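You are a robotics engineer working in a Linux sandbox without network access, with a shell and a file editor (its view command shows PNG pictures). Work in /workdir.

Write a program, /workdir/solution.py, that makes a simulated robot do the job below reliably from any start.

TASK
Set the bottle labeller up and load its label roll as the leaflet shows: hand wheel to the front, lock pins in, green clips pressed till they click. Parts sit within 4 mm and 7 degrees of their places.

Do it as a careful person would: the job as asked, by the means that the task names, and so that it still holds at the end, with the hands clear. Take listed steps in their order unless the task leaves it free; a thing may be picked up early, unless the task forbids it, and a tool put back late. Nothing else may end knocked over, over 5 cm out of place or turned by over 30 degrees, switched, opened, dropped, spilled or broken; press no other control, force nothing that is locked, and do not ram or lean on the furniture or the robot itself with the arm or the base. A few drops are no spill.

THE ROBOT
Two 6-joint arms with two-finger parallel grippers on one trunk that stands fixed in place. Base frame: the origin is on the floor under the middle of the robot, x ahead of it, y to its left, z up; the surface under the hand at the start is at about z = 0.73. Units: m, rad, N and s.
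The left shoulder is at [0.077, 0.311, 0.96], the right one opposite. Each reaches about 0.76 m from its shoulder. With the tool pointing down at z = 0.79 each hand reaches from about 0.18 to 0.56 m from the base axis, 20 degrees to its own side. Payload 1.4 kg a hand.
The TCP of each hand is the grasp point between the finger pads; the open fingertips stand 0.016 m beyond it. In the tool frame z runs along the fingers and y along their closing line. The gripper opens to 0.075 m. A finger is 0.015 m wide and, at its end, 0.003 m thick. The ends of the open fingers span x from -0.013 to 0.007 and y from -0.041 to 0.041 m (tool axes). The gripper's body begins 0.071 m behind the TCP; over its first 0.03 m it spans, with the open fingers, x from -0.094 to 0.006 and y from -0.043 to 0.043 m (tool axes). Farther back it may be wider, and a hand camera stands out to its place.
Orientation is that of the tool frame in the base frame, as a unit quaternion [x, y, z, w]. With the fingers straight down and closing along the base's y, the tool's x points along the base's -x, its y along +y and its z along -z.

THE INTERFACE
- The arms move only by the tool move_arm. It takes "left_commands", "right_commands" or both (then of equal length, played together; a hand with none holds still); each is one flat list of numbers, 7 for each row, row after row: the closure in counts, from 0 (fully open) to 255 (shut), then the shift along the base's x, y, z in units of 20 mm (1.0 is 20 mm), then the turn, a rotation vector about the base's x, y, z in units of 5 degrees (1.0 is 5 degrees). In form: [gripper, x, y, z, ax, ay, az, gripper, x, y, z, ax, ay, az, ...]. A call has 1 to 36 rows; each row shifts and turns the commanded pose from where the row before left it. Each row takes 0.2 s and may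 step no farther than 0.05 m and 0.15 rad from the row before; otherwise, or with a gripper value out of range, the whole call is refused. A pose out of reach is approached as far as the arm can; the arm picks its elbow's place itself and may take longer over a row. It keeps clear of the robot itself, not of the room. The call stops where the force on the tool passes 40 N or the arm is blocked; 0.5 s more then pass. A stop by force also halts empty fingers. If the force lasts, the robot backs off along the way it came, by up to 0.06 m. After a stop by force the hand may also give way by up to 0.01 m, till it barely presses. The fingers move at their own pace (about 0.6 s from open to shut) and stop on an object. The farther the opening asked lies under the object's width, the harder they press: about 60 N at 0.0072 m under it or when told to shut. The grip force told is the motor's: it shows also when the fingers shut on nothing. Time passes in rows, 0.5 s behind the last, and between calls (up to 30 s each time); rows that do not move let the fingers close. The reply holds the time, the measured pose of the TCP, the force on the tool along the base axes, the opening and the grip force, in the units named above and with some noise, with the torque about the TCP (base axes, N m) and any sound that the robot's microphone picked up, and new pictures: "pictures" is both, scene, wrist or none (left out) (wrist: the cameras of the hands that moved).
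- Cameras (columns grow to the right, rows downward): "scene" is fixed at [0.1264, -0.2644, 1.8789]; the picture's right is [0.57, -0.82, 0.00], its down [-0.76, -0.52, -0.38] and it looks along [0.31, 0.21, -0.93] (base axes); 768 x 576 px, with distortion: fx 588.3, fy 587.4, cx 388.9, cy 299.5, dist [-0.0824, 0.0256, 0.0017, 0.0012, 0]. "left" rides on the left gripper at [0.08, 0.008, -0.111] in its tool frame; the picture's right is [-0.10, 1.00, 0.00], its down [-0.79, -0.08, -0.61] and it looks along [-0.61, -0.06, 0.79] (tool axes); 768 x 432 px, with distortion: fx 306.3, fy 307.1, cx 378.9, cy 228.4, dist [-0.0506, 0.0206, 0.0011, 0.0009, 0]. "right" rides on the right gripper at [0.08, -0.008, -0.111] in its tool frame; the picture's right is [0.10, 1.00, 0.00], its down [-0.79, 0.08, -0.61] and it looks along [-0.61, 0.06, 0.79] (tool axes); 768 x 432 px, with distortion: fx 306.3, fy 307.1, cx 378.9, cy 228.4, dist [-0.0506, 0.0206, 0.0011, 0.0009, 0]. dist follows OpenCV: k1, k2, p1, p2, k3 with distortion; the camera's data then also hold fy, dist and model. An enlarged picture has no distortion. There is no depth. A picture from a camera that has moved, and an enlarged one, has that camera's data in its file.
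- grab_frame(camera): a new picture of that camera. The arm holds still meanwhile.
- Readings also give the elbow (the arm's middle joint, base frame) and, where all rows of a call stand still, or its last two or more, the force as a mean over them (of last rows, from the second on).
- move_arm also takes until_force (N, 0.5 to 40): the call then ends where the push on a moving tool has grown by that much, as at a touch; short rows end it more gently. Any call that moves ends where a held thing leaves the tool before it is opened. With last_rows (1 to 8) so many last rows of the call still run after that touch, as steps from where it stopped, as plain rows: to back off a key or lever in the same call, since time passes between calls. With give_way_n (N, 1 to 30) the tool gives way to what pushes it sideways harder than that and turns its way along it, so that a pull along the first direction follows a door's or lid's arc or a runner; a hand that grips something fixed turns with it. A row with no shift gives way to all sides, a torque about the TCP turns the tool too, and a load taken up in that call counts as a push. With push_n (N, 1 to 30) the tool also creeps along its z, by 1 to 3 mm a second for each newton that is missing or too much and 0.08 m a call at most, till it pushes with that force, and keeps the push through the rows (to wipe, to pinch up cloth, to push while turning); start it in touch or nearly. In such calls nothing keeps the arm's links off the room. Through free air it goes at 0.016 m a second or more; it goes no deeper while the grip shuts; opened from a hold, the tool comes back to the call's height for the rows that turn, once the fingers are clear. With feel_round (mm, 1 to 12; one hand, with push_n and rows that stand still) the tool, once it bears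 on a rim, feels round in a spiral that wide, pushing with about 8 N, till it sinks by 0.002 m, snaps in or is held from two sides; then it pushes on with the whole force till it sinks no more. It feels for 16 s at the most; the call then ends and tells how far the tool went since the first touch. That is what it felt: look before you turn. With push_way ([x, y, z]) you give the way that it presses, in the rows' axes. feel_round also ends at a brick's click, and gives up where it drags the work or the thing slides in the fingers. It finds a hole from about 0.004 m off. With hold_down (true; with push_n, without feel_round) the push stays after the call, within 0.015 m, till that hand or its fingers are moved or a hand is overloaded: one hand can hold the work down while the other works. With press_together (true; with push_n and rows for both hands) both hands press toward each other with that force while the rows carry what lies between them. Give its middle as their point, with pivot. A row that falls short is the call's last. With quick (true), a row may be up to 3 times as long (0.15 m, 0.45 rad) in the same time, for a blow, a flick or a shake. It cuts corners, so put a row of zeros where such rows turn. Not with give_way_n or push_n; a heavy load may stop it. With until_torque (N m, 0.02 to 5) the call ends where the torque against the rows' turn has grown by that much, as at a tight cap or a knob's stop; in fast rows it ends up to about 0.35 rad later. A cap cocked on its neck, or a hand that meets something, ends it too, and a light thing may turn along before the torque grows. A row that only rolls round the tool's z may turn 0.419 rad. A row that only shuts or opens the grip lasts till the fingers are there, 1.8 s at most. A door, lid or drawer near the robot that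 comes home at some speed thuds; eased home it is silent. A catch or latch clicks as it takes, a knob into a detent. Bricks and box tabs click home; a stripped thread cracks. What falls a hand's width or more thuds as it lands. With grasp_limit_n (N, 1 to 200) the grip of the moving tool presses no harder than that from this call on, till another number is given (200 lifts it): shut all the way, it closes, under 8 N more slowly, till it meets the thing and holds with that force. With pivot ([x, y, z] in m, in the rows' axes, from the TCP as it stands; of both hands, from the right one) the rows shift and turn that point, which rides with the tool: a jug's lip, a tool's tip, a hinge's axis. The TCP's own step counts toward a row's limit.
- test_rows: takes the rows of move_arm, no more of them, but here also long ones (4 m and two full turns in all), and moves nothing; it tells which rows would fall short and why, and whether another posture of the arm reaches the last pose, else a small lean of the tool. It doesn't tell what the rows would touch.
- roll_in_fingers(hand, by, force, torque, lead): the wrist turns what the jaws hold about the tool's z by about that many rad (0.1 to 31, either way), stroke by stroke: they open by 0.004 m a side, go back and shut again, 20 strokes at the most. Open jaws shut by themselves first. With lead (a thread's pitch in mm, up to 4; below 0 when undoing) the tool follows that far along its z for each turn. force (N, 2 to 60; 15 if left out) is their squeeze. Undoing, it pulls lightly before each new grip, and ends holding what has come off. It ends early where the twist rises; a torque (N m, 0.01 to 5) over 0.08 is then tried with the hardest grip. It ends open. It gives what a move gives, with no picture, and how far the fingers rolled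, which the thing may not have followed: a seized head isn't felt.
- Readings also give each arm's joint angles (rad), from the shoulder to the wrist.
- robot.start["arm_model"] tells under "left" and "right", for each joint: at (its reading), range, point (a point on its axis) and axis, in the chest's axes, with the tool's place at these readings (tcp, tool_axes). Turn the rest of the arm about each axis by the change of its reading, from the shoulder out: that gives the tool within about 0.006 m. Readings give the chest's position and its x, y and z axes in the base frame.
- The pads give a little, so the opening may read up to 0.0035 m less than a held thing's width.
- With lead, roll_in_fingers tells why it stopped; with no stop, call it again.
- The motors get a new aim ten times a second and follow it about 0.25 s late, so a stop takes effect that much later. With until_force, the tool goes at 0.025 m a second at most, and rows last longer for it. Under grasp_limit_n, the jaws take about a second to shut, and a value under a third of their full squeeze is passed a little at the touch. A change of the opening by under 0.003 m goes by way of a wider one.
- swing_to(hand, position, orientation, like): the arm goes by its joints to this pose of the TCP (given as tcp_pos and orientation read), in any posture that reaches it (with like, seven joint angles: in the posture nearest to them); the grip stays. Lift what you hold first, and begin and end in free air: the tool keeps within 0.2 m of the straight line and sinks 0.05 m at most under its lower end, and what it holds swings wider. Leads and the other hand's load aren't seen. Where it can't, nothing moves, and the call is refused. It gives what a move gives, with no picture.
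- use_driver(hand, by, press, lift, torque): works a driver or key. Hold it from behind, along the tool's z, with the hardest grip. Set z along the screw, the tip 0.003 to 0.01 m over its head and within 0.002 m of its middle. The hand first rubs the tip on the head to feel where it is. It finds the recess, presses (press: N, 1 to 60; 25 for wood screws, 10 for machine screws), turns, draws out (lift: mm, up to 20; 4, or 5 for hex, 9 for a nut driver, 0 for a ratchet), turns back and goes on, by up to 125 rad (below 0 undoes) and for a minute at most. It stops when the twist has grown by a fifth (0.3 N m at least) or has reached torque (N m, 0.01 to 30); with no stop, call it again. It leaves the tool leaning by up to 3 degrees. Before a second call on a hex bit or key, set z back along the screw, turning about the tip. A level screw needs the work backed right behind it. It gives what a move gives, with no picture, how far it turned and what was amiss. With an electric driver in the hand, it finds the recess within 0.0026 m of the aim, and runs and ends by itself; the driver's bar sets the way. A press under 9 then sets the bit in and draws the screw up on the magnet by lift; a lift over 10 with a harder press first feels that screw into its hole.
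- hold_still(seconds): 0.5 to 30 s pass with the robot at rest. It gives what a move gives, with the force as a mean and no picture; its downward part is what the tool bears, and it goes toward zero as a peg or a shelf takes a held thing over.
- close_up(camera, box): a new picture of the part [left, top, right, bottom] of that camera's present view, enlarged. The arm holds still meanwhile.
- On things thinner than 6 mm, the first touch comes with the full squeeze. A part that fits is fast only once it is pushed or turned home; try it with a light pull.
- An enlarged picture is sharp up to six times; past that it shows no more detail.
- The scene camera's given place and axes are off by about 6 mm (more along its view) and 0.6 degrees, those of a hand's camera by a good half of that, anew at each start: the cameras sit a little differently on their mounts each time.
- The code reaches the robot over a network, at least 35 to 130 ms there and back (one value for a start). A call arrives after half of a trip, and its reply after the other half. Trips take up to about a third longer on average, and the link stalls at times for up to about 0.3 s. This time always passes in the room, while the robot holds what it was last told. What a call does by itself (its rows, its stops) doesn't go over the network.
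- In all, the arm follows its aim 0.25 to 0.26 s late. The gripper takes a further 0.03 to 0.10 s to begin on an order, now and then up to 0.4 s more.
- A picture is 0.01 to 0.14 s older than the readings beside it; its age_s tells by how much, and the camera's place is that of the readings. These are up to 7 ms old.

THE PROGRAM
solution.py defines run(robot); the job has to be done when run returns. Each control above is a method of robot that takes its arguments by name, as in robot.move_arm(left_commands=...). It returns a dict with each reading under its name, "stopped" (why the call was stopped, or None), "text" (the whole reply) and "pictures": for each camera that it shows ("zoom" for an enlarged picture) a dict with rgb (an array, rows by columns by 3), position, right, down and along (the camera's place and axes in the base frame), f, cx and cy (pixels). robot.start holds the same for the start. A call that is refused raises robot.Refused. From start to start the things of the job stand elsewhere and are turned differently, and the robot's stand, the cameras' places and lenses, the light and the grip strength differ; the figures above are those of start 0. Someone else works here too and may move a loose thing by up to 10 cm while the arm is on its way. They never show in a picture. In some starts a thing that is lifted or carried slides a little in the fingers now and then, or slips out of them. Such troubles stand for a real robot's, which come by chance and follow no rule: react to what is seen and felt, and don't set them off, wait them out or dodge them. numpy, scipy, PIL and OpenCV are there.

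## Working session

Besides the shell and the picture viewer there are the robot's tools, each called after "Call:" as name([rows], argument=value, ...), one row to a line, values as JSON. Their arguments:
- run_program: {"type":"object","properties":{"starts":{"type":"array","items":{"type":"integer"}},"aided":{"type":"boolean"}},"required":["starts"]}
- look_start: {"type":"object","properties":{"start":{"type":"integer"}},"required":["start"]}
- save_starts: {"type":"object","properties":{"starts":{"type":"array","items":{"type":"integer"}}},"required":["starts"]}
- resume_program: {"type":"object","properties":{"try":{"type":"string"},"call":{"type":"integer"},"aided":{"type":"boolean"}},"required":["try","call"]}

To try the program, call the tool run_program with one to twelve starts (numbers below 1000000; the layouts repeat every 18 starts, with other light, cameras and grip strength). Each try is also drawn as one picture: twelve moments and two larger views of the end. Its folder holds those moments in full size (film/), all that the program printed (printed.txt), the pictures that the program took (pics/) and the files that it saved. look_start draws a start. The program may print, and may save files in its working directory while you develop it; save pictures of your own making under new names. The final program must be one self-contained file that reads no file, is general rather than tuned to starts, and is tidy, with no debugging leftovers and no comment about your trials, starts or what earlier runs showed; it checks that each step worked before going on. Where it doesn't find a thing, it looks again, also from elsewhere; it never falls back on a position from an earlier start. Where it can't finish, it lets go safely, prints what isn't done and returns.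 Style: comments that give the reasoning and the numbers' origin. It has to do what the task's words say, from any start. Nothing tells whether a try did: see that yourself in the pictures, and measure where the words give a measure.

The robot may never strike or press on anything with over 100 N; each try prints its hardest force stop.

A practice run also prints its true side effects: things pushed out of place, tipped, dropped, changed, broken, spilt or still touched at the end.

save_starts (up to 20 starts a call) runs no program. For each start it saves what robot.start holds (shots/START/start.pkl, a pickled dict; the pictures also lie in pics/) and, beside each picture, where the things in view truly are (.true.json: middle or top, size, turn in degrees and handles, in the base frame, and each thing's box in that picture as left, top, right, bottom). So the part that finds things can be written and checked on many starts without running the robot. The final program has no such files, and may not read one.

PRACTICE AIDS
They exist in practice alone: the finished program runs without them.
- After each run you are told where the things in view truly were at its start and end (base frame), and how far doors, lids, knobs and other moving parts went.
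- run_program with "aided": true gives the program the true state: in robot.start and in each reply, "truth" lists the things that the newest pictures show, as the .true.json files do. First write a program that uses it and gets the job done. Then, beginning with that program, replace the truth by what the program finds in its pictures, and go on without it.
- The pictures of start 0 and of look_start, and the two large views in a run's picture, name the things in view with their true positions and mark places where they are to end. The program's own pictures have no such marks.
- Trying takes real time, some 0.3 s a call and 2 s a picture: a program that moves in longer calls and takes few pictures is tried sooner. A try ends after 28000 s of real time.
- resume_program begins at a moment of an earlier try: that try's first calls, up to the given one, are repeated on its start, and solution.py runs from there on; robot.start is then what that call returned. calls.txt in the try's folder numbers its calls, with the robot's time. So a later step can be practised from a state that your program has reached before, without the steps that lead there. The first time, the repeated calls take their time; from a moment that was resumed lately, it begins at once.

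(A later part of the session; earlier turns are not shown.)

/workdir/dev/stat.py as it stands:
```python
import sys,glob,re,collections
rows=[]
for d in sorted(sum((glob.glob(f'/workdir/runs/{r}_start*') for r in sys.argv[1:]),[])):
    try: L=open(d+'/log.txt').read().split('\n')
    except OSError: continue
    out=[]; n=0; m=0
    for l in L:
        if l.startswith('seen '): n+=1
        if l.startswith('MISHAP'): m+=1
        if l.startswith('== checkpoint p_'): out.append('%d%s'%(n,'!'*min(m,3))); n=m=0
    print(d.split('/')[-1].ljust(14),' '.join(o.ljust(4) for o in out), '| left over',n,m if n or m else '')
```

```bash
cd /workdir; cat src/40_vision.py; python3 dev/stat.py 025 031; cat dev/t22.py dev/t21.py dev/ed.py
```

```text
# ---------------------------------------------------------------------------------------------
# Vision: shapes are fitted to the edges and colours of a picture
# ---------------------------------------------------------------------------------------------

class Picture:
    BINS = 8        # edge directions told apart

    def __init__(self, data):
        axes = np.column_stack([data['right'], data['down'], data['along']])
        self.given = pose(data['position'], Rotation.from_matrix(axes).as_matrix())
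        self.rgb = np.ascontiguousarray(data['rgb'])
        self.size = np.array(self.rgb.shape[1::-1])
        self.focal = np.array([data['f'], data.get('fy', data['f'])], float)
        self.centre = np.array([data['cx'], data['cy']], float)
        self.dist = np.array(data.get('dist', np.zeros(5)), float)
        self.masks = {}

    def project(self, points):
        """Pixels of points in the camera's frame; what is behind it lands outside the picture."""
        depth = np.maximum(points[..., 2], 1e-3)
        x, y = (np.clip(points[..., k] / depth, -2, 2) for k in (0, 1))
        k1, k2, p1, p2 = self.dist[:4]
        r2 = x * x + y * y
        gain = 1 + (k1 + k2 * r2) * r2
        bent = [x * gain + 2 * p1 * x * y + p2 * (r2 + 2 * x * x),
                y * gain + 2 * p2 * x * y + p1 * (r2 + 2 * y * y)]
        return np.stack(bent, -1) * self.focal + self.centre

    def rays(self, pixels):
        K = np.array([[self.focal[0], 0, self.centre[0]], [0, self.focal[1], self.centre[1]], [0, 0, 1]])
        flat = cv2.undistortPoints(np.asarray(pixels, float).reshape(-1, 1, 2), K, self.dist)[:, 0]
        return np.column_stack([flat, np.ones(len(flat))])

    def inside(self, pixels, border=3):
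        return ((pixels >= border) & (pixels < self.size - 1 - border)).all(-1)

    @cached_property
    def gradients(self):
        """Slopes of log brightness and of two colour ratios: they don't change with the exposure."""
        smooth = cv2.GaussianBlur(self.rgb.astype(np.float32), (0, 0), 0.9)
        r, g, b = cv2.split(np.log(smooth + 0.2 * smooth.mean()))
        channels = cv2.merge([0.3 * r + 0.55 * g + 0.15 * b, r - g, 0.8 * (b - g)])
        return [cv2.Scharr(channels, cv2.CV_32F, *order) / 32 for order in ((1, 0), (0, 1))]

    @cached_property
    def grain(self):
        """The slope that noise alone gives: most of a picture is smooth."""
        gx, gy = (g[::3, ::3] for g in self.gradients)
        return max(float(np.sqrt(np.median((gx * gx + gy * gy).sum(2)))), 0.003)

    @cached_property
    def edge_distances(self):
        """For each direction, how far every pixel is from the nearest edge that runs that way."""
        gx, gy = self.gradients
        xx, yy, xy = ((a * b).sum(2) for a, b in ((gx, gx), (gy, gy), (gx, gy)))
        angle = 0.5 * np.arctan2(2 * xy, xx - yy)
        slope = np.sqrt(xx + yy) * (100 / self.grain)
        dx, dy = (np.clip(slope * f(angle), -3e4, 3e4).astype(np.int16) for f in (np.cos, np.sin))
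        edges = cv2.Canny(dx, dy, 220, 350, L2gradient=True) > 0
        turn = angle * self.BINS / np.pi
        maps = []
        for k in range(self.BINS):
            alike = np.abs((turn - k + self.BINS / 2) % self.BINS - self.BINS / 2) < 0.95
            maps.append(cv2.distanceTransform((~(edges & alike)).astype(np.uint8), cv2.DIST_L2, 3))
        return np.minimum(np.stack(maps), 1e3)

    @cached_property
    def hsv(self):
        """Hue (degrees), saturation, and brightness as a multiple of the picture's bright parts."""
        smooth = cv2.GaussianBlur(self.rgb.astype(np.float32), (0, 0), 0.8)
        hue, saturation, value = cv2.split(cv2.cvtColor(smooth, cv2.COLOR_RGB2HSV))
        return hue, saturation, value / np.percentile(value[::4, ::4], 85)

    def mask(self, colour):
        if colour not in self.masks:
            hue, saturation, value = self.hsv
            (middle, width), (pale, rich), (dark, bright) = COLOURS[colour]
            self.masks[colour] = ((np.abs((hue - middle + 180) % 360 - 180) <= width)
                                  & (saturation >= pale) & (saturation <= rich)
                                  & (value >= dark) & (value <= bright))
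        return self.masks[colour]


class Body:
    def __init__(self, shape, T, margin=0.7 * MM):
        self.shape, self.T = shape, T
        self.margin = margin        # how much more than itself it may hide of other things

    def at(self, T):
        return Body(self.shape, T, self.margin)


class Marks:
    """The visible edge samples of some bodies in one picture, in the camera's frame."""

    def __init__(self, picture, camera, bodies, others, spacing, most):
        eye = camera[:3, 3]
        columns = []
        for body in bodies:
            point, tangent, out, colour, faced = body.shape.samples(apply(inv(body.T), eye))
            T = inv(camera) @ body.T
            columns.append((apply(T, point[faced]), tangent[faced] @ T[:3, :3].T,
                            out[faced] @ T[:3, :3].T, colour[faced]))
        point, tangent, out, colour = (np.concatenate(c) for c in zip(*columns))
        pixel = picture.project(point)
        run = picture.project(point + Shape.STEP * MM * tangent) - pixel
        length = np.linalg.norm(run, axis=1) * (picture.inside(pixel) & (point[:, 2] > 0.03))
        spacing = max(spacing, length.sum() / (1.6 * most))
        keep = np.flatnonzero(np.diff(np.floor(np.cumsum(length) / spacing), prepend=0) > 0)

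        def clear_of(hiding, keep, margin=None):
            for body in hiding:
                T = inv(body.T) @ camera
                keep = keep[~body.shape.hides(apply(T, point[keep]), T[:3, 3], margin or body.margin)]
            return keep

        shown = clear_of(bodies, keep, -0.3 * MM)
        keep = clear_of(others, shown)
        self.seen = np.mean(length > 0) * len(keep) / max(len(shown), 1)       # the share that is in plain view
        self.picture, self.point, self.pixel = picture, point[keep], pixel[keep]
        self.normal = unit(run[keep])[:, ::-1] * (1, -1)
        side = ((picture.project(self.point + MM * out[keep]) - self.pixel) * self.normal).sum(1)
        self.normal[side < 0] *= -1
        self.outline = side != 0
        self.colour = np.where(self.outline, colour[keep], 0).astype(int)

    def jacobian(self, pivot):
        """How the samples move across their edges, in pixels, for a shift and a turn about the pivot."""
        n = self.normal * self.picture.focal / self.point[:, 2:]
        g = np.column_stack([n, -(n * self.point[:, :2]).sum(1) / self.point[:, 2]])
        return np.hstack([g, np.cross(self.point - pivot, g)])

    def scores(self, deltas, pivot, blur):
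        """Mean agreement with the picture, 0 to about 1, for each of many trial motions."""
        R = Rotation.from_rotvec(deltas[:, 3:]).as_matrix().astype(np.float32)
        points = (self.point - pivot).astype(np.float32) @ R.transpose(0, 2, 1)
        pixel = self.picture.project(points + (pivot + deltas[:, None, :3]).astype(np.float32))

        def index(at):
            at = np.clip(at + 0.5, 0, self.picture.size - 1).astype(np.int32)
            return at[..., 1], at[..., 0]

        bins = np.round(np.arctan2(self.normal[:, 1], self.normal[:, 0]) * Picture.BINS / np.pi)
        distance = self.picture.edge_distances[(bins.astype(int) % Picture.BINS, *index(pixel))]
        score = np.exp(-0.5 * (distance / blur) ** 2)
        for colour in set(self.colour) - {0}:
            own = self.colour == colour
            mask, step = self.picture.mask(colour), self.normal[own] * np.clip(blur, 2.5, 6)
            within, beyond = (mask[index(pixel[:, own] + side * step)] for side in (-1, 1))
            score[:, own] += within * (1 - 0.5 * beyond) - 0.5
        return np.where(self.picture.inside(pixel), score, 0.2).mean(1)

    def crossings(self, reach):
        """Edges across each sample's normal: their offsets in pixels and their strengths, 0 to 1."""
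        steps = np.arange(-reach - 1, reach + 2)
        tangent = self.normal[:, ::-1] * (1, -1)
        line = self.pixel[:, None] + steps[:, None] * self.normal[:, None]
        gx, gy = (sum(cv2.remap(g, (line + s * tangent[:, None]).astype(np.float32), None, cv2.INTER_LINEAR)
                      for s in (-1.5, 0, 1.5)) / 3 for g in self.picture.gradients)
        across, along = (np.linalg.norm(gx * d[:, :1, None] + gy * d[:, 1:, None], axis=2)
                         for d in (self.normal, tangent))
        before, here, after = across[:, :-2], across[:, 1:-1], across[:, 2:]
        peak = (here > before) & (here >= after) & (along[:, 1:-1] < 0.6 * here)
        offset = steps[1:-1] + 0.5 * (before - after) / np.minimum(before - 2 * here + after, -1e-9)
        rise = np.maximum(here / self.picture.grain - 1.5, 0)
        return np.where(peak, offset, 0), peak * rise / (rise + 3)


class View:
    """Pictures taken from one place, the camera's pose, and the bodies that ride with the camera."""
    SCATTER = 2.0       # px; an edge is found to 0.5 px, but neighbouring samples share their bias
    FAIR_SHARE = 0.62   # a true match has about 0.9 of its samples on edges, a false one up to 0.5

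    def __init__(self, pictures, camera, riders=()):
        self.pictures, self.camera, self.riders = pictures, camera, list(riders)    # riders: in its frame

    def _frame(self, bodies, covariance, pivot):
        pivot = bodies[0].T[:3, 3] if pivot is None else pivot
        B = np.kron(np.eye(2), self.camera[:3, :3])
        return apply(inv(self.camera), pivot), B, B.T @ covariance @ B

    def _marks(self, picture, bodies, motion, others, spacing, most):
        placed = [body.at(self.camera @ motion @ inv(self.camera) @ body.T) for body in bodies]
        riders = [rider.at(self.camera @ rider.T) for rider in self.riders]
        return Marks(picture, self.camera, placed, [*others, *riders], spacing, most)

    def seen(self, body, others):
        return self._marks(self.pictures[0], [body], np.eye(4), others, 2, 200).seen

    def clear(self, points, others):
        """Which points are in the picture and not hidden?"""
        clear = self.pictures[0].inside(self.pictures[0].project(apply(inv(self.camera), points)))
        for body in [*others, *(rider.at(self.camera @ rider.T) for rider in self.riders)]:
            T = inv(body.T)
            clear[clear] = ~body.shape.hides(apply(T, points[clear]), apply(T, self.camera[:3, 3]), body.margin)
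        return clear

    def tint(self, body, others, colour):
        """How much of what is seen of a body has this colour."""
        points = apply(body.T, body.shape.filling)
        picture = self.pictures[-1]
        pixels = picture.project(apply(inv(self.camera), points[self.clear(points, others)]))
        pixels = pixels[picture.inside(pixels)].round().astype(int)
        return picture.mask(colour)[pixels[:, 1], pixels[:, 0]].sum() / max(len(pixels), 20)

    def search(self, bodies, covariance, others=(), pivot=None, picture=0):
        """The rigid motion of the bodies, within the covariance, that matches the picture best, and its
        score. Random trials are narrowed down as the edges are blurred less and less."""
        pivot, _, prior = self._frame(bodies, covariance, pivot)
        marks = self._marks(self.pictures[picture], bodies, np.eye(4), others, 3, 220)
        if len(marks.point) < 12:
            return np.eye(4), 0.0
        rng = np.random.default_rng(0)
        J = marks.jacobian(pivot)
        stiffness, weight = J.T @ J / len(J), np.linalg.inv(prior)
        wander = np.sqrt(np.trace(stiffness @ prior))
        blurs = [b for b in (9, 6, 4, 2.7) if b < wander / 1.5] + [1.8, 1.3]

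        def rate(deltas, blur):
            return marks.scores(deltas, pivot, blur) - 0.003 * ((deltas @ weight) * deltas).sum(1)

        best = rng.standard_normal((int(np.clip(80 * wander, 200, 2500)), 6)) @ np.linalg.cholesky(prior).T
        best[0] = 0
        best = best[np.argsort(-rate(best, blurs[0]))]
        for level, blur in enumerate(blurs):
            best = best[:max(24 >> level, 4)]
            root = np.linalg.cholesky(np.linalg.inv(2 * weight + stiffness * 8 / blur ** 2))
            for _ in range(4):
                trials = best[:, None] + rng.standard_normal((len(best), 24, 6)) @ root.T
                trials[:, 0] = best
                rates = rate(trials.reshape(-1, 6), blur).reshape(len(best), -1)
                best = trials[np.arange(len(best)), rates.argmax(1)][np.argsort(-rates.max(1))]
        # A few edges match anywhere, so what is mostly hidden scores less.
        return self.camera @ twist(best[0], pivot) @ inv(self.camera), float(rates.max()) * min(marks.seen / 0.6, 1)

    def refine(self, bodies, covariance, others=(), pivot=None, start=None):
        """Robust least squares on the edges. Returns the motion, its covariance, the share of the samples
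        that lie on an edge, and their number."""
        pivot, B, prior = self._frame(bodies, covariance, pivot)
        # Blur and light make a thing look a little thicker or thinner. That is a seventh unknown, or it
        # would be taken for a change of distance.
        weight = block_diag(np.linalg.inv(prior), (0.15 * MM) ** -2)
        delta = np.zeros(6)
        if start is not None:
            motion = inv(self.camera) @ start @ self.camera
            delta = np.r_[apply(motion, pivot) - pivot, rotvec(motion[:3, :3])]
        for widths in ((3, 2.2, 1.6), (1.6, 1.3, 1.1), (1.1, 1.1)):
            marks = [self._marks(p, bodies, twist(delta, pivot), others, 3, 700) for p in self.pictures]
            marks = [m for m in marks if len(m.point)]
            if sum(len(m.point) for m in marks) < 12:
                return np.eye(4), covariance, 0.0, 0
            scale = np.concatenate([m.picture.focal[0] / m.point[:, 2] for m in marks])     # px a metre
            J = np.column_stack([np.vstack([m.jacobian(pivot + delta[:3]) for m in marks]),
                                 scale * np.concatenate([m.outline for m in marks])])
            offset, strength = (np.vstack(c) for c in zip(*(m.crossings(7) for m in marks)))
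            slack = np.hypot(0.9, 0.25 * MM * scale)        # bevels and model errors grow with the scale
            step, rows = np.zeros(7), np.arange(len(J))
            for width in widths:
                miss = (offset - (J @ step)[:, None]) / (width * slack[:, None])
                merit = strength * np.exp(-0.5 * miss ** 2)
                choice = merit.argmax(1)
                w = merit[rows, choice] / (self.SCATTER * slack) ** 2
                information = weight + J.T @ (J * w[:, None])
                step = np.linalg.solve(information, J.T @ (w * offset[rows, choice]) - weight[:, :6] @ delta)
            delta = np.r_[delta[:3] + step[:3], rotvec(rot(step[3:6]) @ rot(delta[3:]))]
        share = float(np.mean(merit[rows, choice] > 0.15))
        return (self.camera @ twist(delta, pivot) @ inv(self.camera),
                B @ np.linalg.inv(information)[:6, :6] @ B.T, share, len(J))

    def fit(self, bodies, covariance, others=(), pivot=None):
        start, _ = self.search(bodies, covariance, others, pivot)
        return self.refine(bodies, covariance, others, pivot, start)

    def seek(self, shape, rests, places, doubt, others=(), blur=4):
        """The likeliest poses, with their scores, of a shape that lies in one of these ways and places."""
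        picture, camera = self.pictures[0], self.camera
        found = []
        cells = np.unique(np.floor(places[:, :2] / 0.1), axis=0, return_inverse=True)[1].ravel()
        for cell in set(cells):         # within 10 cm the same edges are in view
            spots = places[cells == cell]
            middle = spots.mean(0)
            deltas = np.pad((spots - middle) @ camera[:3, :3], ((0, 0), (0, 3)))
            for rest in rests:
                marks = Marks(picture, camera, [Body(shape, shifted(rest, middle))], (), 3, 70)
                if len(marks.point) >= 12:
                    scores = marks.scores(deltas, np.zeros(3), blur)
                    found.append((scores.max(), shifted(rest, spots[scores.argmax()])))
        rated = []
        for coarse, T in sorted(found, key=lambda row: -row[0])[:10]:
            if coarse > 0.45:
                motion, score = self.search([Body(shape, T)], doubt, others)
                rated.append((score, motion @ T))
        return sorted(rated, key=lambda row: -row[0])

    def locate(self, shape, rests, places, doubt, others=(), blur=4):
        """The pose of a large thing, most of which has to be in view; or None."""
        for _, T in self.seek(shape, rests, places, doubt, others, blur)[:2]:
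            motion, _, share, count = self.refine([Body(shape, T)], doubt, others)
            note('locate', share, count, (motion @ T)[:3, 3] / MM)
            if share > self.FAIR_SHARE and count > 250:
                return motion @ T
        return None


025_start10    1    1    1    1!   1    2    1!   1    1    1    1    1    1    | left over 0 
025_start11    1    1    1    1    1    1    1    1    1    1    1    1    1    | left over 0 
025_start14    1    1    1    1    1    1    1    1    1    | left over 0 8
025_start15    1    1    1    1    1    1    1    1    1    1    1    1    1    | left over 0 
025_start17    1    1    1    1    1    1    2    1    | left over 0 8
025_start2     1    1    1    2    1    3    1!   1    1    1    1    1    1    | left over 0 
025_start4     1    1    1    1    1    1!   1    1    1    1    1    1    1    | left over 0 
025_start5     1    1    1    1    1    2!   1    1    1    2    1    1    2!   | left over 0 
025_start6     1    1    1    1    1    1    1    1    1    1    1    1    1    | left over 0 
025_start7     1    1    1    2    1    1    1    1    1    1    1    1    1    | left over 0 
025_start8     1    1    1    1    1    1    1    1    1    1    1    1    1    | left over 0 
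025_start9     1    1    1    1    11!  2    1    1    1    1    1    1    1    | left over 0 
031_start100   1    1    1    1    1    2!   1!   1!   1    1    1    1    1    | left over 0 
031_start101   1    1    1    1    1    7!   1    1    1    1    1    1    1    | left over 0 
031_start102   1    1    1    1    1    1    1    1    2!   1    1    1    1    | left over 0 
031_start103   1    1    1    2    1    1    1    1    1    1    1    1    1    | left over 0 
031_start104   1    1    1    1    1    1    1    1    1    1    1    1    1    | left over 0 
031_start105   1    1    1    1    1    2    1    1    1    1!   1    1    1    | left over 0 
031_start106   1    1    1    2    1    2    1    1    1    1    1    1    1    | left over 0 
031_start107   1    1    1    1    1    1    1    1    1!   | left over 4 10
031_start108   1    1    1    1    1    1    1    1    1    1    1    1    1    | left over 0 
031_start109   1    1    1    1    1    15!! | left over 0 10
031_start110   1    1    1    1!   1    1    1    1    1    1    1    1    1    | left over 0 
031_start111   1    1    1    1    1    1    1    1    1    1    1    1    1    | left over 0 
from lib import *
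class R: pass
r=R(); r.start=pickle.load(open('../shots/3/start.pkl','rb')); r.Refused=Exception
j=restore(sys.argv[1],int(sys.argv[2]),r); b=j.bench
S=seats(b.base.T); seat=S[int(sys.argv[3])]; h=j.hands[0]
for t in b.things: print(t.kind.name,t.T[:3,3]*1e3,t.fitted,np.degrees(rotvec(t.T[:3,:3])))
if len(sys.argv)>4: b.things.append(Thing(CLIP,pose(np.array(eval(sys.argv[4])[:3])*MM,rot(EZ*eval(sys.argv[4])[3]*DEG))))
for th in j.loose(seat.kind):
  holds,cost=grips(th.kind)
  for T in alikes(th.kind,th.T):
    for G in holds[:15]:
        tool=T@G; gap=th.kind.width+2*th.kind.clearance; out=[]
        for share in (0,.12,.25,.4,1):
            P=shifted(tool,share*LOOKOUT*retreat(tool)); q,room=h.posture(P@inv(h.fingers))
            pts,need=hand_points(round(gap/MM)); rm=b.room(apply(P,pts),[th],.017)-need
            out.append('%5.1f/%5.2f/%4.2f'%(rm.min()*1e3,room,q[2]))
            if share==0: worst=pts[rm.argmin()]*1e3
        if room>-1 or 0: print('%3.0f'%np.degrees(np.arctan2(G[0,2],-G[2,2])),*out,worst,taking(h,th,tool[None]),seating(h,th,seat,G[None]))
    print()
from lib import *
import cProfile,pstats
class R: pass
r=R(); r.start=pickle.load(open('../shots/3/start.pkl','rb')); r.Refused=Exception
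j=restore(sys.argv[1],int(sys.argv[2]),r)
j.bench.misses=[]; S=seats(j.bench.base.T); QUIET[0]=False
p=cProfile.Profile(); p.enable()
try: w=j.route(S[int(sys.argv[3])]); print(w[0].side,w[2].goal)
except Mishap as e: print(e)
p.disable(); pstats.Stats(p).sort_stats('cumtime').print_stats(16)
def sub(f,a,b):
    f='/workdir/'+f; s=open(f).read(); assert s.count(a)==1,(f,a,s.count(a)); open(f,'w').write(s.replace(a,b))
def between(f,a,b,new):
    """replace from marker a (inclusive) up to marker b (exclusive; None = end)"""
    f='/workdir/'+f; s=open(f).read(); assert s.count(a)==1,(f,a,s.count(a)); i=s.index(a); j=len(s) if b is None else s.index(b,i+len(a)); open(f,'w').write(s[:i]+new+s[j:])
```

```bash
cd /workdir; awk '/p_label_roll/{f=1} f' runs/031_start107/log.txt | grep -v -E "^(held|bearings|  snap|fingers|ways)" | sed -e 's/  */ /g; s/\[ /[/g' | head -60; echo; echo ======102; awk '/p_inner_disc/{f=1} /p_label_roll/{f=0} f' runs/031_start102/log.txt | grep -v -E "^(held|bearings|  snap|fingers|ways)" | sed -e 's/  */ /g; s/\[ /[/g' | head -60
```

```text
== checkpoint p_label_roll call 621 t 805.10 cpu 214 23:14:22
route spool 1.21 left spool
plan 1.21 40.00
sight spool 0.89 761 score 218.40 seen 1.00 tint 1.00 0.00 [561.8 318.7 748.1] [-3.9 -3.3 -1.5 0. 0.2 0.2]
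plan 1.19 40.00
sight spool 0.93 719 score 236.60 seen 1.00 tint 0.84 0.06 [561.1 318.4 748.7] [1.6 -0.7 -0.9 0.1 0.5 0.2]
close in True [0.4 -0.6 -1.4 -0.4 0.1 -0.3]
close in True [1.1 -0.2 0.2 -0.5 -0.2 -0.1]
gap 31.30 55.20
== checkpoint t_spool call 637 t 837.80 cpu 227 23:15:31
 truth-est [4.2 1.4 -0.4] elbow 1.44
 truth-est [4. 2. -0.2] elbow 1.36
line up [-92. 2.7 -1. 0. -2.1 -0.3]
 truth-est [3.9 1.5 0.1] elbow 1.39
line up [-83.9 6.3 -8.3 -0. 0.7 0.5]
 truth-est [3.3 2.1 -0.2] elbow 1.39
line up [-81.3 5.8 -7. 0. -0.6 -0.7]
 truth-est [4.1 2.3 -0.8] elbow 1.39
line up [-82. 1.5 -3.4 -0. -2.4 -0.2]
shoved 73 0 0 1.5 [-74.9 6.6 -4.5 0. -0.3 -0.5]
shoved 50 0 0 1.5 [-74.1 9.6 -11.4 0. 2.5 -1.7]
shoved 66 0 0 3.0 [-74.2 15. -17.4 0. 1.4 -1.1]
 truth-est [3.6 2.3 -0.8] elbow 1.30
seen [-82.8 21.5 -29.4 0. 2.3 -1.4]
 truth-est [4.3 1.5 -0.6] elbow 1.32
line up [-90.3 8.2 -11.6 0. 0.4 -0.5]
 truth-est [3.5 2.1 -0.4] elbow 1.30
line up [-82.5 1.8 -4.8 0. -0.3 -0.3]
 truth-est [4.6 2.1 -0.4] elbow 1.30
line up [-79.6 1.8 -0.8 -0. -2. 0.1]
 truth-est [4. 1.6 -0.4] elbow 1.29
line up [-81. 0.3 -0.8 -0. -0.4 0. ]
shoved 73 0 0 1.5 [-72. 4.7 0.7 -0. -1.5 0.3]
shoved 47 0 0 1.5 [-42.9 2.5 -0.1 -0. -2.1 0.7]
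shoved 18 0 0 1.5 [-13.7 1.1 1.3 -0. -2.2 0.7]
shoved 0 0 0 1.5 [2.5 0.7 2.1 -0. -2.1 0.4]
shoved -2 0 0 2.0 [3. 0.8 1.9 -0. -1.8 0.4]
 truth-est [5.4 2.4 0.3] elbow 0.89
seen [-1.4 0.4 -0.5 -0. -0.7 0.4]
sight spool 0.92 581 score 187.40 seen 0.79 tint 1.00 0.03 [506.1 -92.5 814.7] [-9.8 0.3 -0.5 -0. -0.9 -0.3]
FINAL spool [-9.8 0.3 -0.5 -0. -0.9 -0.3]
MISHAP spool the spool did not stay in its place
== checkpoint m_spool call 768 t 973.10 cpu 243 23:21:30
route spool 0.53 right spool
plan 0.03 30.00
sight spool 0.93 643 score 212.20 seen 0.81 tint 0.98 0.00 [505.1 -92.3 812.9] [-1. 0.2 -1.7 0. -0.1 -0.1]
plan 0.05 30.00
sight spool 0.97 679 score 249.60 seen 0.82 tint 1.00 0.02 [504.3 -92.4 813.8] [-0.8 -0.1 0.9 0. 0.6 0.1]
close in True [0.6 -0.5 -0.1 0.2 0.2 0.1]
close in True [-0.5 0.5 0.7 -0.1 0.4 -0. ]
gap 31.20 55.20
== checkpoint t_spool call 788 t 1011.70 cpu 249 23:22:44
STOPPED stopped in row 6 (right hand): the force on the tool passed its limit at 45 N (the readings are from after the stop); the commanded pose is now the measured one
MISHAP spool the right arm was stopped on its way
== checkpoint m_spool call 789 t 1014.70 cpu 250 23:22:55
STOPPED stopped in row 8 (right hand): the arm was blocked; the commanded pose is now the measured one
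STOPPED stopped in row 6 (right hand): the force on the tool passed its limit at 45 N (the readings are from after the stop); the commanded pose is now the measured one
MISHAP spool the right arm was stopped on its way
== checkpoint m_spool call 792 t 1022.10 cpu 251 23:23:24
 truth-est [0.5 2.1 -1.4] elbow 1.57

======102
== checkpoint p_inner_disc call 497 t 691.60 cpu 187 23:08:59
route label roll 0.02 left label roll
plan 0.02 30.00
sight label roll 0.97 701 score 260.40 seen 0.97 tint 0.10 0.66 [479.2 227.1 766. ] [-1.2 3. -3.1 1.6 -0.3 2.1]
plan 0.04 25.00
sight label roll 0.93 585 score 195.00 seen 0.78 tint 0.11 0.41 [478.8 224.3 765.6] [-0.3 -2.9 -0.4 -1.3 0.2 0.6]
close in True [-0.6 1.2 0.2 0.4 0. -0.3]
close in True [0.4 -1.3 -0. -0.4 0.1 -0. ]
gap 55.60 53.20
== checkpoint t_label_roll call 512 t 721.80 cpu 192 23:10:07
 truth-est [-0.5 -2.4 -0. ] elbow 1.74
 truth-est [-1.1 -3. -0.5] elbow 1.65
line up [-79.7 0.1 1.3 0. -0.4 0.3]
 truth-est [-1.5 -2.3 -0.3] elbow 1.65
line up [-72.3 0.4 1.1 -0. 0.1 -0.1]
shoved 64 0 0 1.5 [-62.1 -1.9 0.4 -0. -1.1 0.2]
shoved 37 0 0 1.5 [-30.6 0.3 0.2 0. -1.6 1.2]
shoved 6 0 0 1.5 [-0.2 0.1 0.7 0. -1.2 0.9]
shoved -2 0 0 2.0 [1.1 0.6 1. 0. -0.7 0.2]
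 truth-est [-0.3 -2.9 -0.2] elbow 1.21
seen [-0.4 0.1 1. -0. -0.5 0. ]
sight label roll 0.89 580 score 168.00 seen 0.76 tint 0.05 0.67 [516. 45.8 815.3] [-4.8 0. 0.1 0. 1.5 -0.6]
FINAL label roll [-4.8 0. 0.1 0. 1.5 -0.6]
MISHAP label roll the label roll did not stay in its place
== checkpoint m_label_roll call 544 t 761.90 cpu 199 23:12:08
route label roll 0.02 left label roll
plan 0.02 30.00
sight label roll 0.99 505 score 199.00 seen 0.69 tint 0.22 0.68 [516.6 45.7 814.5] [0.6 -0.1 -0.8 -0. -2.8 0.2]
plan 0.02 30.00
sight label roll 1.00 523 score 207.20 seen 0.68 tint 0.15 0.71 [516.6 45.7 814.5] [-0. -0. 0. -0. 0.1 0. ]
close in True [0.6 -0.5 3.1 -0. -0.7 0.1]
close in True [0.1 0.4 -0.2 -0. -0.8 -0.1]
gap 55.90 52.70
== checkpoint t_label_roll call 570 t 794.70 cpu 205 23:13:13
 truth-est [-0.8 -2.4 -0.8] elbow 1.78
 truth-est [-0.7 -2.5 -0.2] elbow 1.75
line up [-78.1 -1.3 7. 0. -0.6 0.3]
 truth-est [-0.6 -2.7 -0.6] elbow 1.75
line up [-72.1 0.8 0.4 0. -0.5 0.1]
shoved 64 0 0 1.5 [-59.9 1.7 0.4 0. -0.6 0.5]
shoved 35 0 0 1.5 [-31.5 0.8 0.2 0. -0.9 0.6]
shoved 7 0 0 1.5 [-4.9 0.8 0.6 0. -0.6 0.5]
shoved 0 0 0 1.5 [0.2 1. 0.6 0. -0.6 0.5]
shoved -2 0 0 2.0 [1.2 1.1 0.7 0. -0.5 0.1]
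 truth-est [-0.7 -3. 0.1] elbow 1.37
seen [-0.1 0.2 0.7 0. -0.3 0.1]
sight label roll 0.99 402 score 156.80 seen 0.64 tint 0.12 0.69 [520.2 45.7 814.8] [-0.6 -0.1 -0.4 -0. -1.6 -0.3]
FINAL label roll [-0.6 -0.1 -0.4 -0. -1.6 -0.3]
```

```bash
cd /workdir; for n in "inner disc" "label roll" "spool" "outer disc"; do echo "$n"; for f in runs/025_start*/log.txt runs/031_start*/log.txt; do grep -B12 "^FINAL $n" $f | awk -v d=$(dirname $f | sed 's/runs.//') '/^seen/{s=$0} /truth-est/{e=$NF} /^FINAL/{print d, s, "|", $0, "elbow", e}' | sed -e 's/  */ /g; s/\[ /[/g'; done; done | awk '{print}' | cut -c1-150
```

```text
inner disc
025_start10 seen [-8.2 -0.6 -1.3 -0. -0.1 0.3] | FINAL inner disc [-8.6 -0.4 -1.1 -0. -1.1 0.4] elbow 1.67
025_start11 seen [-5.1 -0.1 0.1 -0. 2.3 0.1] | FINAL inner disc [-6.5 -0. -0.8 -0. -1.1 0.8] elbow 1.65
025_start14 seen [-6.6 0.3 -1.7 0. -0.8 0.5] | FINAL inner disc [-6.4 0.1 -1.1 -0. -1.2 0.9] elbow 2.14
025_start15 seen [-4. -0.1 -0.6 0. 0.9 0.6] | FINAL inner disc [-4.5 0.1 -1. 0. -1.2 0.3] elbow 1.60
025_start17 seen [-2.4 0.3 -0.4 -0. 2. -0.1] | FINAL inner disc [-4.2 -0.1 -1. 0. -1.3 -0.4] elbow 1.32
025_start2 seen [-5.3 -0.2 -1.5 0. 1.3 0.3] | FINAL inner disc [-5.6 -0.2 -1.1 0. -1.1 0.3] elbow 1.66
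025_start4 seen [-4.1 -0.2 -0. -0. -0.5 -1.1] | FINAL inner disc [-4.8 -0.3 -1.1 -0. -1.4 0.2] elbow 1.71
025_start5 seen [-5. -0.8 -0.6 -0. -0.2 0.5] | FINAL inner disc [-5.5 -0.1 -0.9 -0. -1.3 0.7] elbow 1.36
025_start6 seen [-2.8 -0.5 -0.4 -0. -1.3 0.3] | FINAL inner disc [-3.8 -0. -0.9 -0. -1.4 1.7] elbow 2.13
025_start7 seen [-5.2 -0.3 -0.9 -0. -1.4 0.4] | FINAL inner disc [-5.1 0.1 -0.9 -0. -1.2 -0.1] elbow 1.72
025_start8 seen [-4.4 -0.7 -0.4 0. -1.6 -0. ] | FINAL inner disc [-5. 0. -0.9 -0. -1. 1.2] elbow 1.76
025_start9 seen [-4.7 0. -1.4 0. -1.6 -0.3] | FINAL inner disc [-5.1 -0.2 -1. 0. -1.5 0.6] elbow 1.77
031_start100 seen [-4.1 -0.3 -1.2 -0. -1.4 0.1] | FINAL inner disc [-4.9 -0.1 -0.9 -0. -1. 0.3] elbow 1.71
031_start101 seen [-4.9 -0.3 -0.3 0. 0.1 0.4] | FINAL inner disc [-5.5 -0.1 -0.8 -0. -0.8 1. ] elbow 1.65
031_start102 seen [-2.3 0.2 -0.2 0. 1.3 0.4] | FINAL inner disc [-3.2 0.1 -0.9 -0. -1.5 0.6] elbow 1.52
031_start103 seen [-4.7 -0.3 0.1 -0. 1.5 0.1] | FINAL inner disc [-7.3 0. -0.5 -0. -1.4 -0.1] elbow 1.30
031_start104 seen [-6.3 -0.1 -1.3 0. -1.9 -0. ] | FINAL inner disc [-6.4 -0.3 -1.2 0. -1.1 0.6] elbow 2.21
031_start105 seen [-4. 0.4 -0.2 -0. 1.5 0.3] | FINAL inner disc [-4. -0. -0.8 -0. -1. 3.6] elbow 1.58
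031_start106 seen [-2.8 0.4 -0.2 -0. -0.5 -0.2] | FINAL inner disc [-2.9 -0. -1.2 0. -1.5 0.6] elbow 1.60
031_start107 seen [-2.6 -0.3 -0.4 0. 2.7 0.2] | FINAL inner disc [-6. -0. -0.9 -0. -1.6 -2. ] elbow 1.21
031_start108 seen [-4.5 0. -1.3 -0. 0.1 0. ] | FINAL inner disc [-5.3 0.1 -0.9 -0. -1.3 0.4] elbow 2.14
031_start110 seen [-4.7 0.7 -1.1 0. -1. -0.4] | FINAL inner disc [-5. 0.2 -1.1 0. -1.1 0.9] elbow 1.65
031_start111 seen [-4.2 -0.6 -0.1 -0. 0.4 -0. ] | FINAL inner disc [-4.3 -0.2 -1.2 -0. -1.1 1.2] elbow 1.36
label roll
025_start10 seen [-0.7 -0.4 -0.1 -0. -0.2 0.1] | FINAL label roll [0.2 -0.3 -0.8 -0. -1.4 0.1] elbow 1.61
025_start11 seen [-0.6 -0.2 -0.3 0. -0.4 -0.1] | FINAL label roll [-0.8 -0.1 0.2 -0. -1.4 0.2] elbow 1.50
025_start14 seen [-0.4 -0. -0.6 0. 0.1 0.1] | FINAL label roll [-0.2 -0.1 -0.7 -0. -0.7 0. ] elbow 2.00
025_start15 seen [-0.4 0.3 0.8 0. -0.1 -0.2] | FINAL label roll [-0.6 0.2 -0.1 0. -1.7 0.3] elbow 1.40
025_start2 seen [-0.3 0.5 -0.4 -0. -0.5 -0.1] | FINAL label roll [-0. 0.2 -0.7 0. -1.1 0.2] elbow 1.60
025_start4 seen [-0.5 0.2 0.2 0. -0.1 0. ] | FINAL label roll [-0.1 0.1 -0.5 -0. -1.6 0.2] elbow 1.50
025_start5 seen [-0.2 -0.2 0.6 -0. 0.4 -0. ] | FINAL label roll [-0.2 0.1 -0.5 -0. -1.4 -0. ] elbow 1.14
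025_start6 seen [-0.8 0.5 0. 0. -0.5 -0. ] | FINAL label roll [-0.7 0. -0.2 -0. -0.7 0.1] elbow 1.90
025_start7 seen [-0.4 0.3 -0.4 -0. -0.1 -0.1] | FINAL label roll [-0.1 -0. -0.7 -0. -0.7 0.1] elbow 1.57
025_start8 seen [-0.9 -0.4 0.2 -0. 0.2 -0.1] | FINAL label roll [-0.4 0. -0.4 -0. -1.1 0.4] elbow 1.56
025_start9 seen [-0.7 0.1 -0.3 0. 0. -0.1] | FINAL label roll [-0.5 0.1 -0.3 0. -1.1 0.1] elbow 1.62
031_start100 seen [-0.4 0. 0.7 -0. -0.3 -0.1] | FINAL label roll [-0.7 -0. -0. -0. -1.5 0.4] elbow 1.57
031_start101 seen [-0.5 0.1 -0.3 0. -0.4 -0.2] | FINAL label roll [-1.4 -0. -0.2 -0. -1. -0.2] elbow 1.51
031_start102 seen [-0.4 0.1 1. -0. -0.5 0. ] | FINAL label roll [-4.8 0. 0.1 0. 1.5 -0.6] elbow 1.21
031_start102 seen [-0.1 0.2 0.7 0. -0.3 0.1] | FINAL label roll [-0.6 -0.1 -0.4 -0. -1.6 -0.3] elbow 1.37
031_start103 seen [-0.8 0.4 0.1 0. 0.4 -0.1] | FINAL label roll [-1.3 0.2 -0.1 -0. -0.5 -0.2] elbow 1.22
031_start104 seen [-0.6 -0.2 0. 0. 0.1 -0.1] | FINAL label roll [-0.1 -0.2 -0.8 0. -1.1 0.3] elbow 1.97
031_start105 seen [-0.2 -0.2 -0.3 -0. -0.3 -0.1] | FINAL label roll [0. -0.3 -0.8 -0. -1.1 0.2] elbow 1.48
031_start106 seen [-0.2 -0.4 0.5 0. -0. 0.1] | FINAL label roll [0.1 -0.3 -0.9 0. -0.8 0.2] elbow 1.43
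031_start107 seen [-0.7 0.3 -0.2 -0. -0.5 0. ] | FINAL label roll [-0.5 -0.1 -0.2 -0. -1.6 -0.3] elbow 1.14
031_start108 seen [-0.6 -0.4 0.2 0. -0.4 0.1] | FINAL label roll [0. -0.2 -0.7 -0. -1.2 0.1] elbow 1.74
031_start110 seen [-0.4 0.3 -0.4 -0. -0.3 -0.1] | FINAL label roll [-0.8 0.3 0. 0. -1.3 0.3] elbow 1.50
031_start111 seen [-0.2 -0.1 0.8 0. -0.3 0.3] | FINAL label roll [0.1 -0.2 -0.7 -0. -1. 0.1] elbow 1.17
spool
025_start10 seen [-0.1 0.3 0.4 0. 0. -0.1] | FINAL spool [-0. -0.1 -1.8 -0. -0.8 -0.5] elbow 1.06
025_start11 seen [-0.8 -0.1 0.7 0. -0.2 -0. ] | FINAL spool [0.3 0. -1.8 -0. -0.5 -0.4] elbow 1.17
025_start15 seen [-0.3 0.7 0.2 -0. 0.2 -0.3] | FINAL spool [0.5 0. -1.6 0. -0.4 0.1] elbow 0.96
025_start2 seen [-0.7 0. 0.5 -0. 0.4 -0.3] | FINAL spool [-1.6 -0.1 -2. 0. -0.8 -0.2] elbow 1.14
025_start4 seen [-0.8 -0.2 0.4 0. -0.4 -0. ] | FINAL spool [-0.5 -0.2 -1.2 0. 0.2 -0.3] elbow 1.24
025_start5 seen [-0.1 0.1 0.6 -0. -0.5 -0.1] | FINAL spool [0. 0.1 -1.5 -0. -0.3 0.5] elbow 1.54
025_start6 seen [-0.7 -0. 0.1 0. -1. 0.1] | FINAL spool [0.4 -0.2 -2. -0. -0.8 -0.2] elbow 1.71
025_start7 seen [-0.2 0.3 -1. -0. -0.1 -0.2] | FINAL spool [-1.7 0. -2.1 -0. -1.1 -0.2] elbow 0.92
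025_start8 seen [-0.3 -0. 0.1 -0. 0.2 0.2] | FINAL spool [0.7 -0.2 -1.9 -0. -0.8 0.1] elbow 1.20
025_start9 seen [0. -0.2 -0. 0. -0.5 -0.5] | FINAL spool [0.6 0.2 -1.5 0. -0.5 -0.2] elbow 1.70
031_start100 seen [-0.7 0.1 0.1 0. -0. 0.1] | FINAL spool [0.3 0.1 -1.7 -0. -0.6 0.1] elbow 1.12
031_start101 seen [-0.6 0.2 0.2 -0. -0.1 -0.2] | FINAL spool [-1.2 0. -1.3 -0. -0.3 -0.4] elbow 1.00
031_start102 seen [-0.8 -0.2 0.6 -0. -0.1 0.1] | FINAL spool [0.2 -0.1 -1.8 -0. -0.6 -0.1] elbow 1.09
031_start103 seen [-0.8 -0.2 0.1 0. -0.7 -0.7] | FINAL spool [0.2 -0.1 -1.6 -0. -0.2 -0. ] elbow 0.98
031_start104 seen [-0.9 0.5 2.3 0. -2.3 0.4] | FINAL spool [0.2 0. -1.9 0. -1.3 -0.1] elbow 1.15
031_start105 seen [-0.3 0.2 0.5 -0. 0.2 -0.1] | FINAL spool [0.6 -0.1 -1.8 -0. -0.5 0.1] elbow 0.95
031_start106 seen [0.1 0.1 0.1 0. -0.8 0.3] | FINAL spool [-0.9 -0. -1.9 0. -0.8 -0.2] elbow 1.09
031_start107 seen [-1.4 0.4 -0.5 -0. -0.7 0.4] | FINAL spool [-9.8 0.3 -0.5 -0. -0.9 -0.3] elbow 0.89
031_start108 seen [-0.6 0.3 0.2 0. -0.2 -0.1] | FINAL spool [0.5 -0.1 -1.6 -0. -0.5 -0.1] elbow 1.83
031_start110 seen [-0.8 0.5 0.5 0. 0.5 -0.3] | FINAL spool [0.3 -0.1 -1.6 0. -0.5 -0.3] elbow 1.16
031_start111 seen [-0.9 0.4 0.5 0. -0.3 -0.2] | FINAL spool [-0.2 0.3 -1.4 -0. -0.2 -0. ] elbow 1.49
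outer disc
025_start10 seen [0.2 -0.5 0. -0. 0.2 0.5] | FINAL outer disc [-0.7 -0.5 -1.1 -0. -0.4 0.3] elbow 1.68
025_start11 seen [-0.1 -0.8 -0. 0. -0.3 -0. ] | FINAL outer disc [-0.3 -0.2 -1.4 -0. -0.1 -0.8] elbow 1.62
025_start15 seen [0.1 -0.9 -0.3 0. -0.4 -0.1] | FINAL outer disc [-0.3 -0.4 -1.2 0. -0.5 -0.7] elbow 1.55
025_start2 seen [0.1 -0.7 0.3 -0. -0.5 -0.1] | FINAL outer disc [-0.8 -0.3 -1. 0. -0.5 0. ] elbow 1.63
025_start4 seen [0.2 -0.5 0.3 -0. -0.3 -0.2] | FINAL outer disc [-0.4 -0.3 -1.2 -0. -0.5 0.7] elbow 1.68
025_start5 seen [0.2 -0.5 0.3 0. -0.2 0.1] | FINAL outer disc [-0.6 -0.3 -1.2 -0. -0.5 0.1] elbow 1.30
025_start6 seen [-0. 0.5 -0.1 0. -0.1 0.4] | FINAL outer disc [-0.4 -0.2 -1.2 -0. -0.3 -0.1] elbow 2.10
025_start7 seen [-0. -0.7 0.2 0. -0.4 0.5] | FINAL outer disc [-0.6 -0.1 -1.2 -0. -0.6 -0.1] elbow 1.69
025_start8 seen [0.2 -0.6 0.3 0. -0.4 -0.2] | FINAL outer disc [-1. -0.4 -1.1 -0. -0.4 -0.3] elbow 1.76
025_start9 seen [0.3 -0.6 0.3 -0. 0.2 0. ] | FINAL outer disc [-0.4 -0.2 -1. 0. -0.3 -0.1] elbow 1.73
031_start100 seen [-0.2 -0.2 -0.6 -0. -1. 1.2] | FINAL outer disc [-0.6 -0.4 -0.9 -0. -1.3 -1.3] elbow 2.28
031_start101 seen [0. -0.4 0.6 0. -0.1 -0.1] | FINAL outer disc [-0.5 -0.4 -1.2 -0. -0.1 -0.1] elbow 1.62
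031_start102 seen [0.2 -0.6 0.3 0. -0.1 0.1] | FINAL outer disc [-0.3 -0.3 -1.2 -0. -0.3 0.1] elbow 1.46
031_start103 seen [-0.1 -0.9 -0. 0. -0.5 0.1] | FINAL outer disc [-1.1 -0.4 -1. -0. -0.3 0.3] elbow 1.38
031_start104 seen [0. -0. 0.5 -0. 0.1 0.1] | FINAL outer disc [-1.3 -0.4 -1.2 0. -0.1 1.3] elbow 2.00
031_start105 seen [0.2 -0.7 0.1 -0. -0.3 -0. ] | FINAL outer disc [-0.3 -0.4 -1.2 -0. -0.5 -0.3] elbow 1.53
031_start106 seen [0.2 -0.3 0.5 -0. -0.2 -0. ] | FINAL outer disc [-0.5 -0.4 -1.1 0. -0.2 -0. ] elbow 1.58
031_start108 seen [-0.1 0.1 0.1 0. -0.4 0.4] | FINAL outer disc [-0.8 -0.3 -1. -0. -0.1 1.3] elbow 2.15
031_start110 seen [-0. -0.5 -0.1 -0. -0.4 0.1] | FINAL outer disc [-0.8 -0.4 -1.1 0. -0.3 0.2] elbow 1.63
031_start111 seen [0.4 -0.7 0.2 0. 0.2 0.2] | FINAL outer disc [-0.3 -0.3 -1.4 -0. -0.2 0.1] elbow 1.31
```

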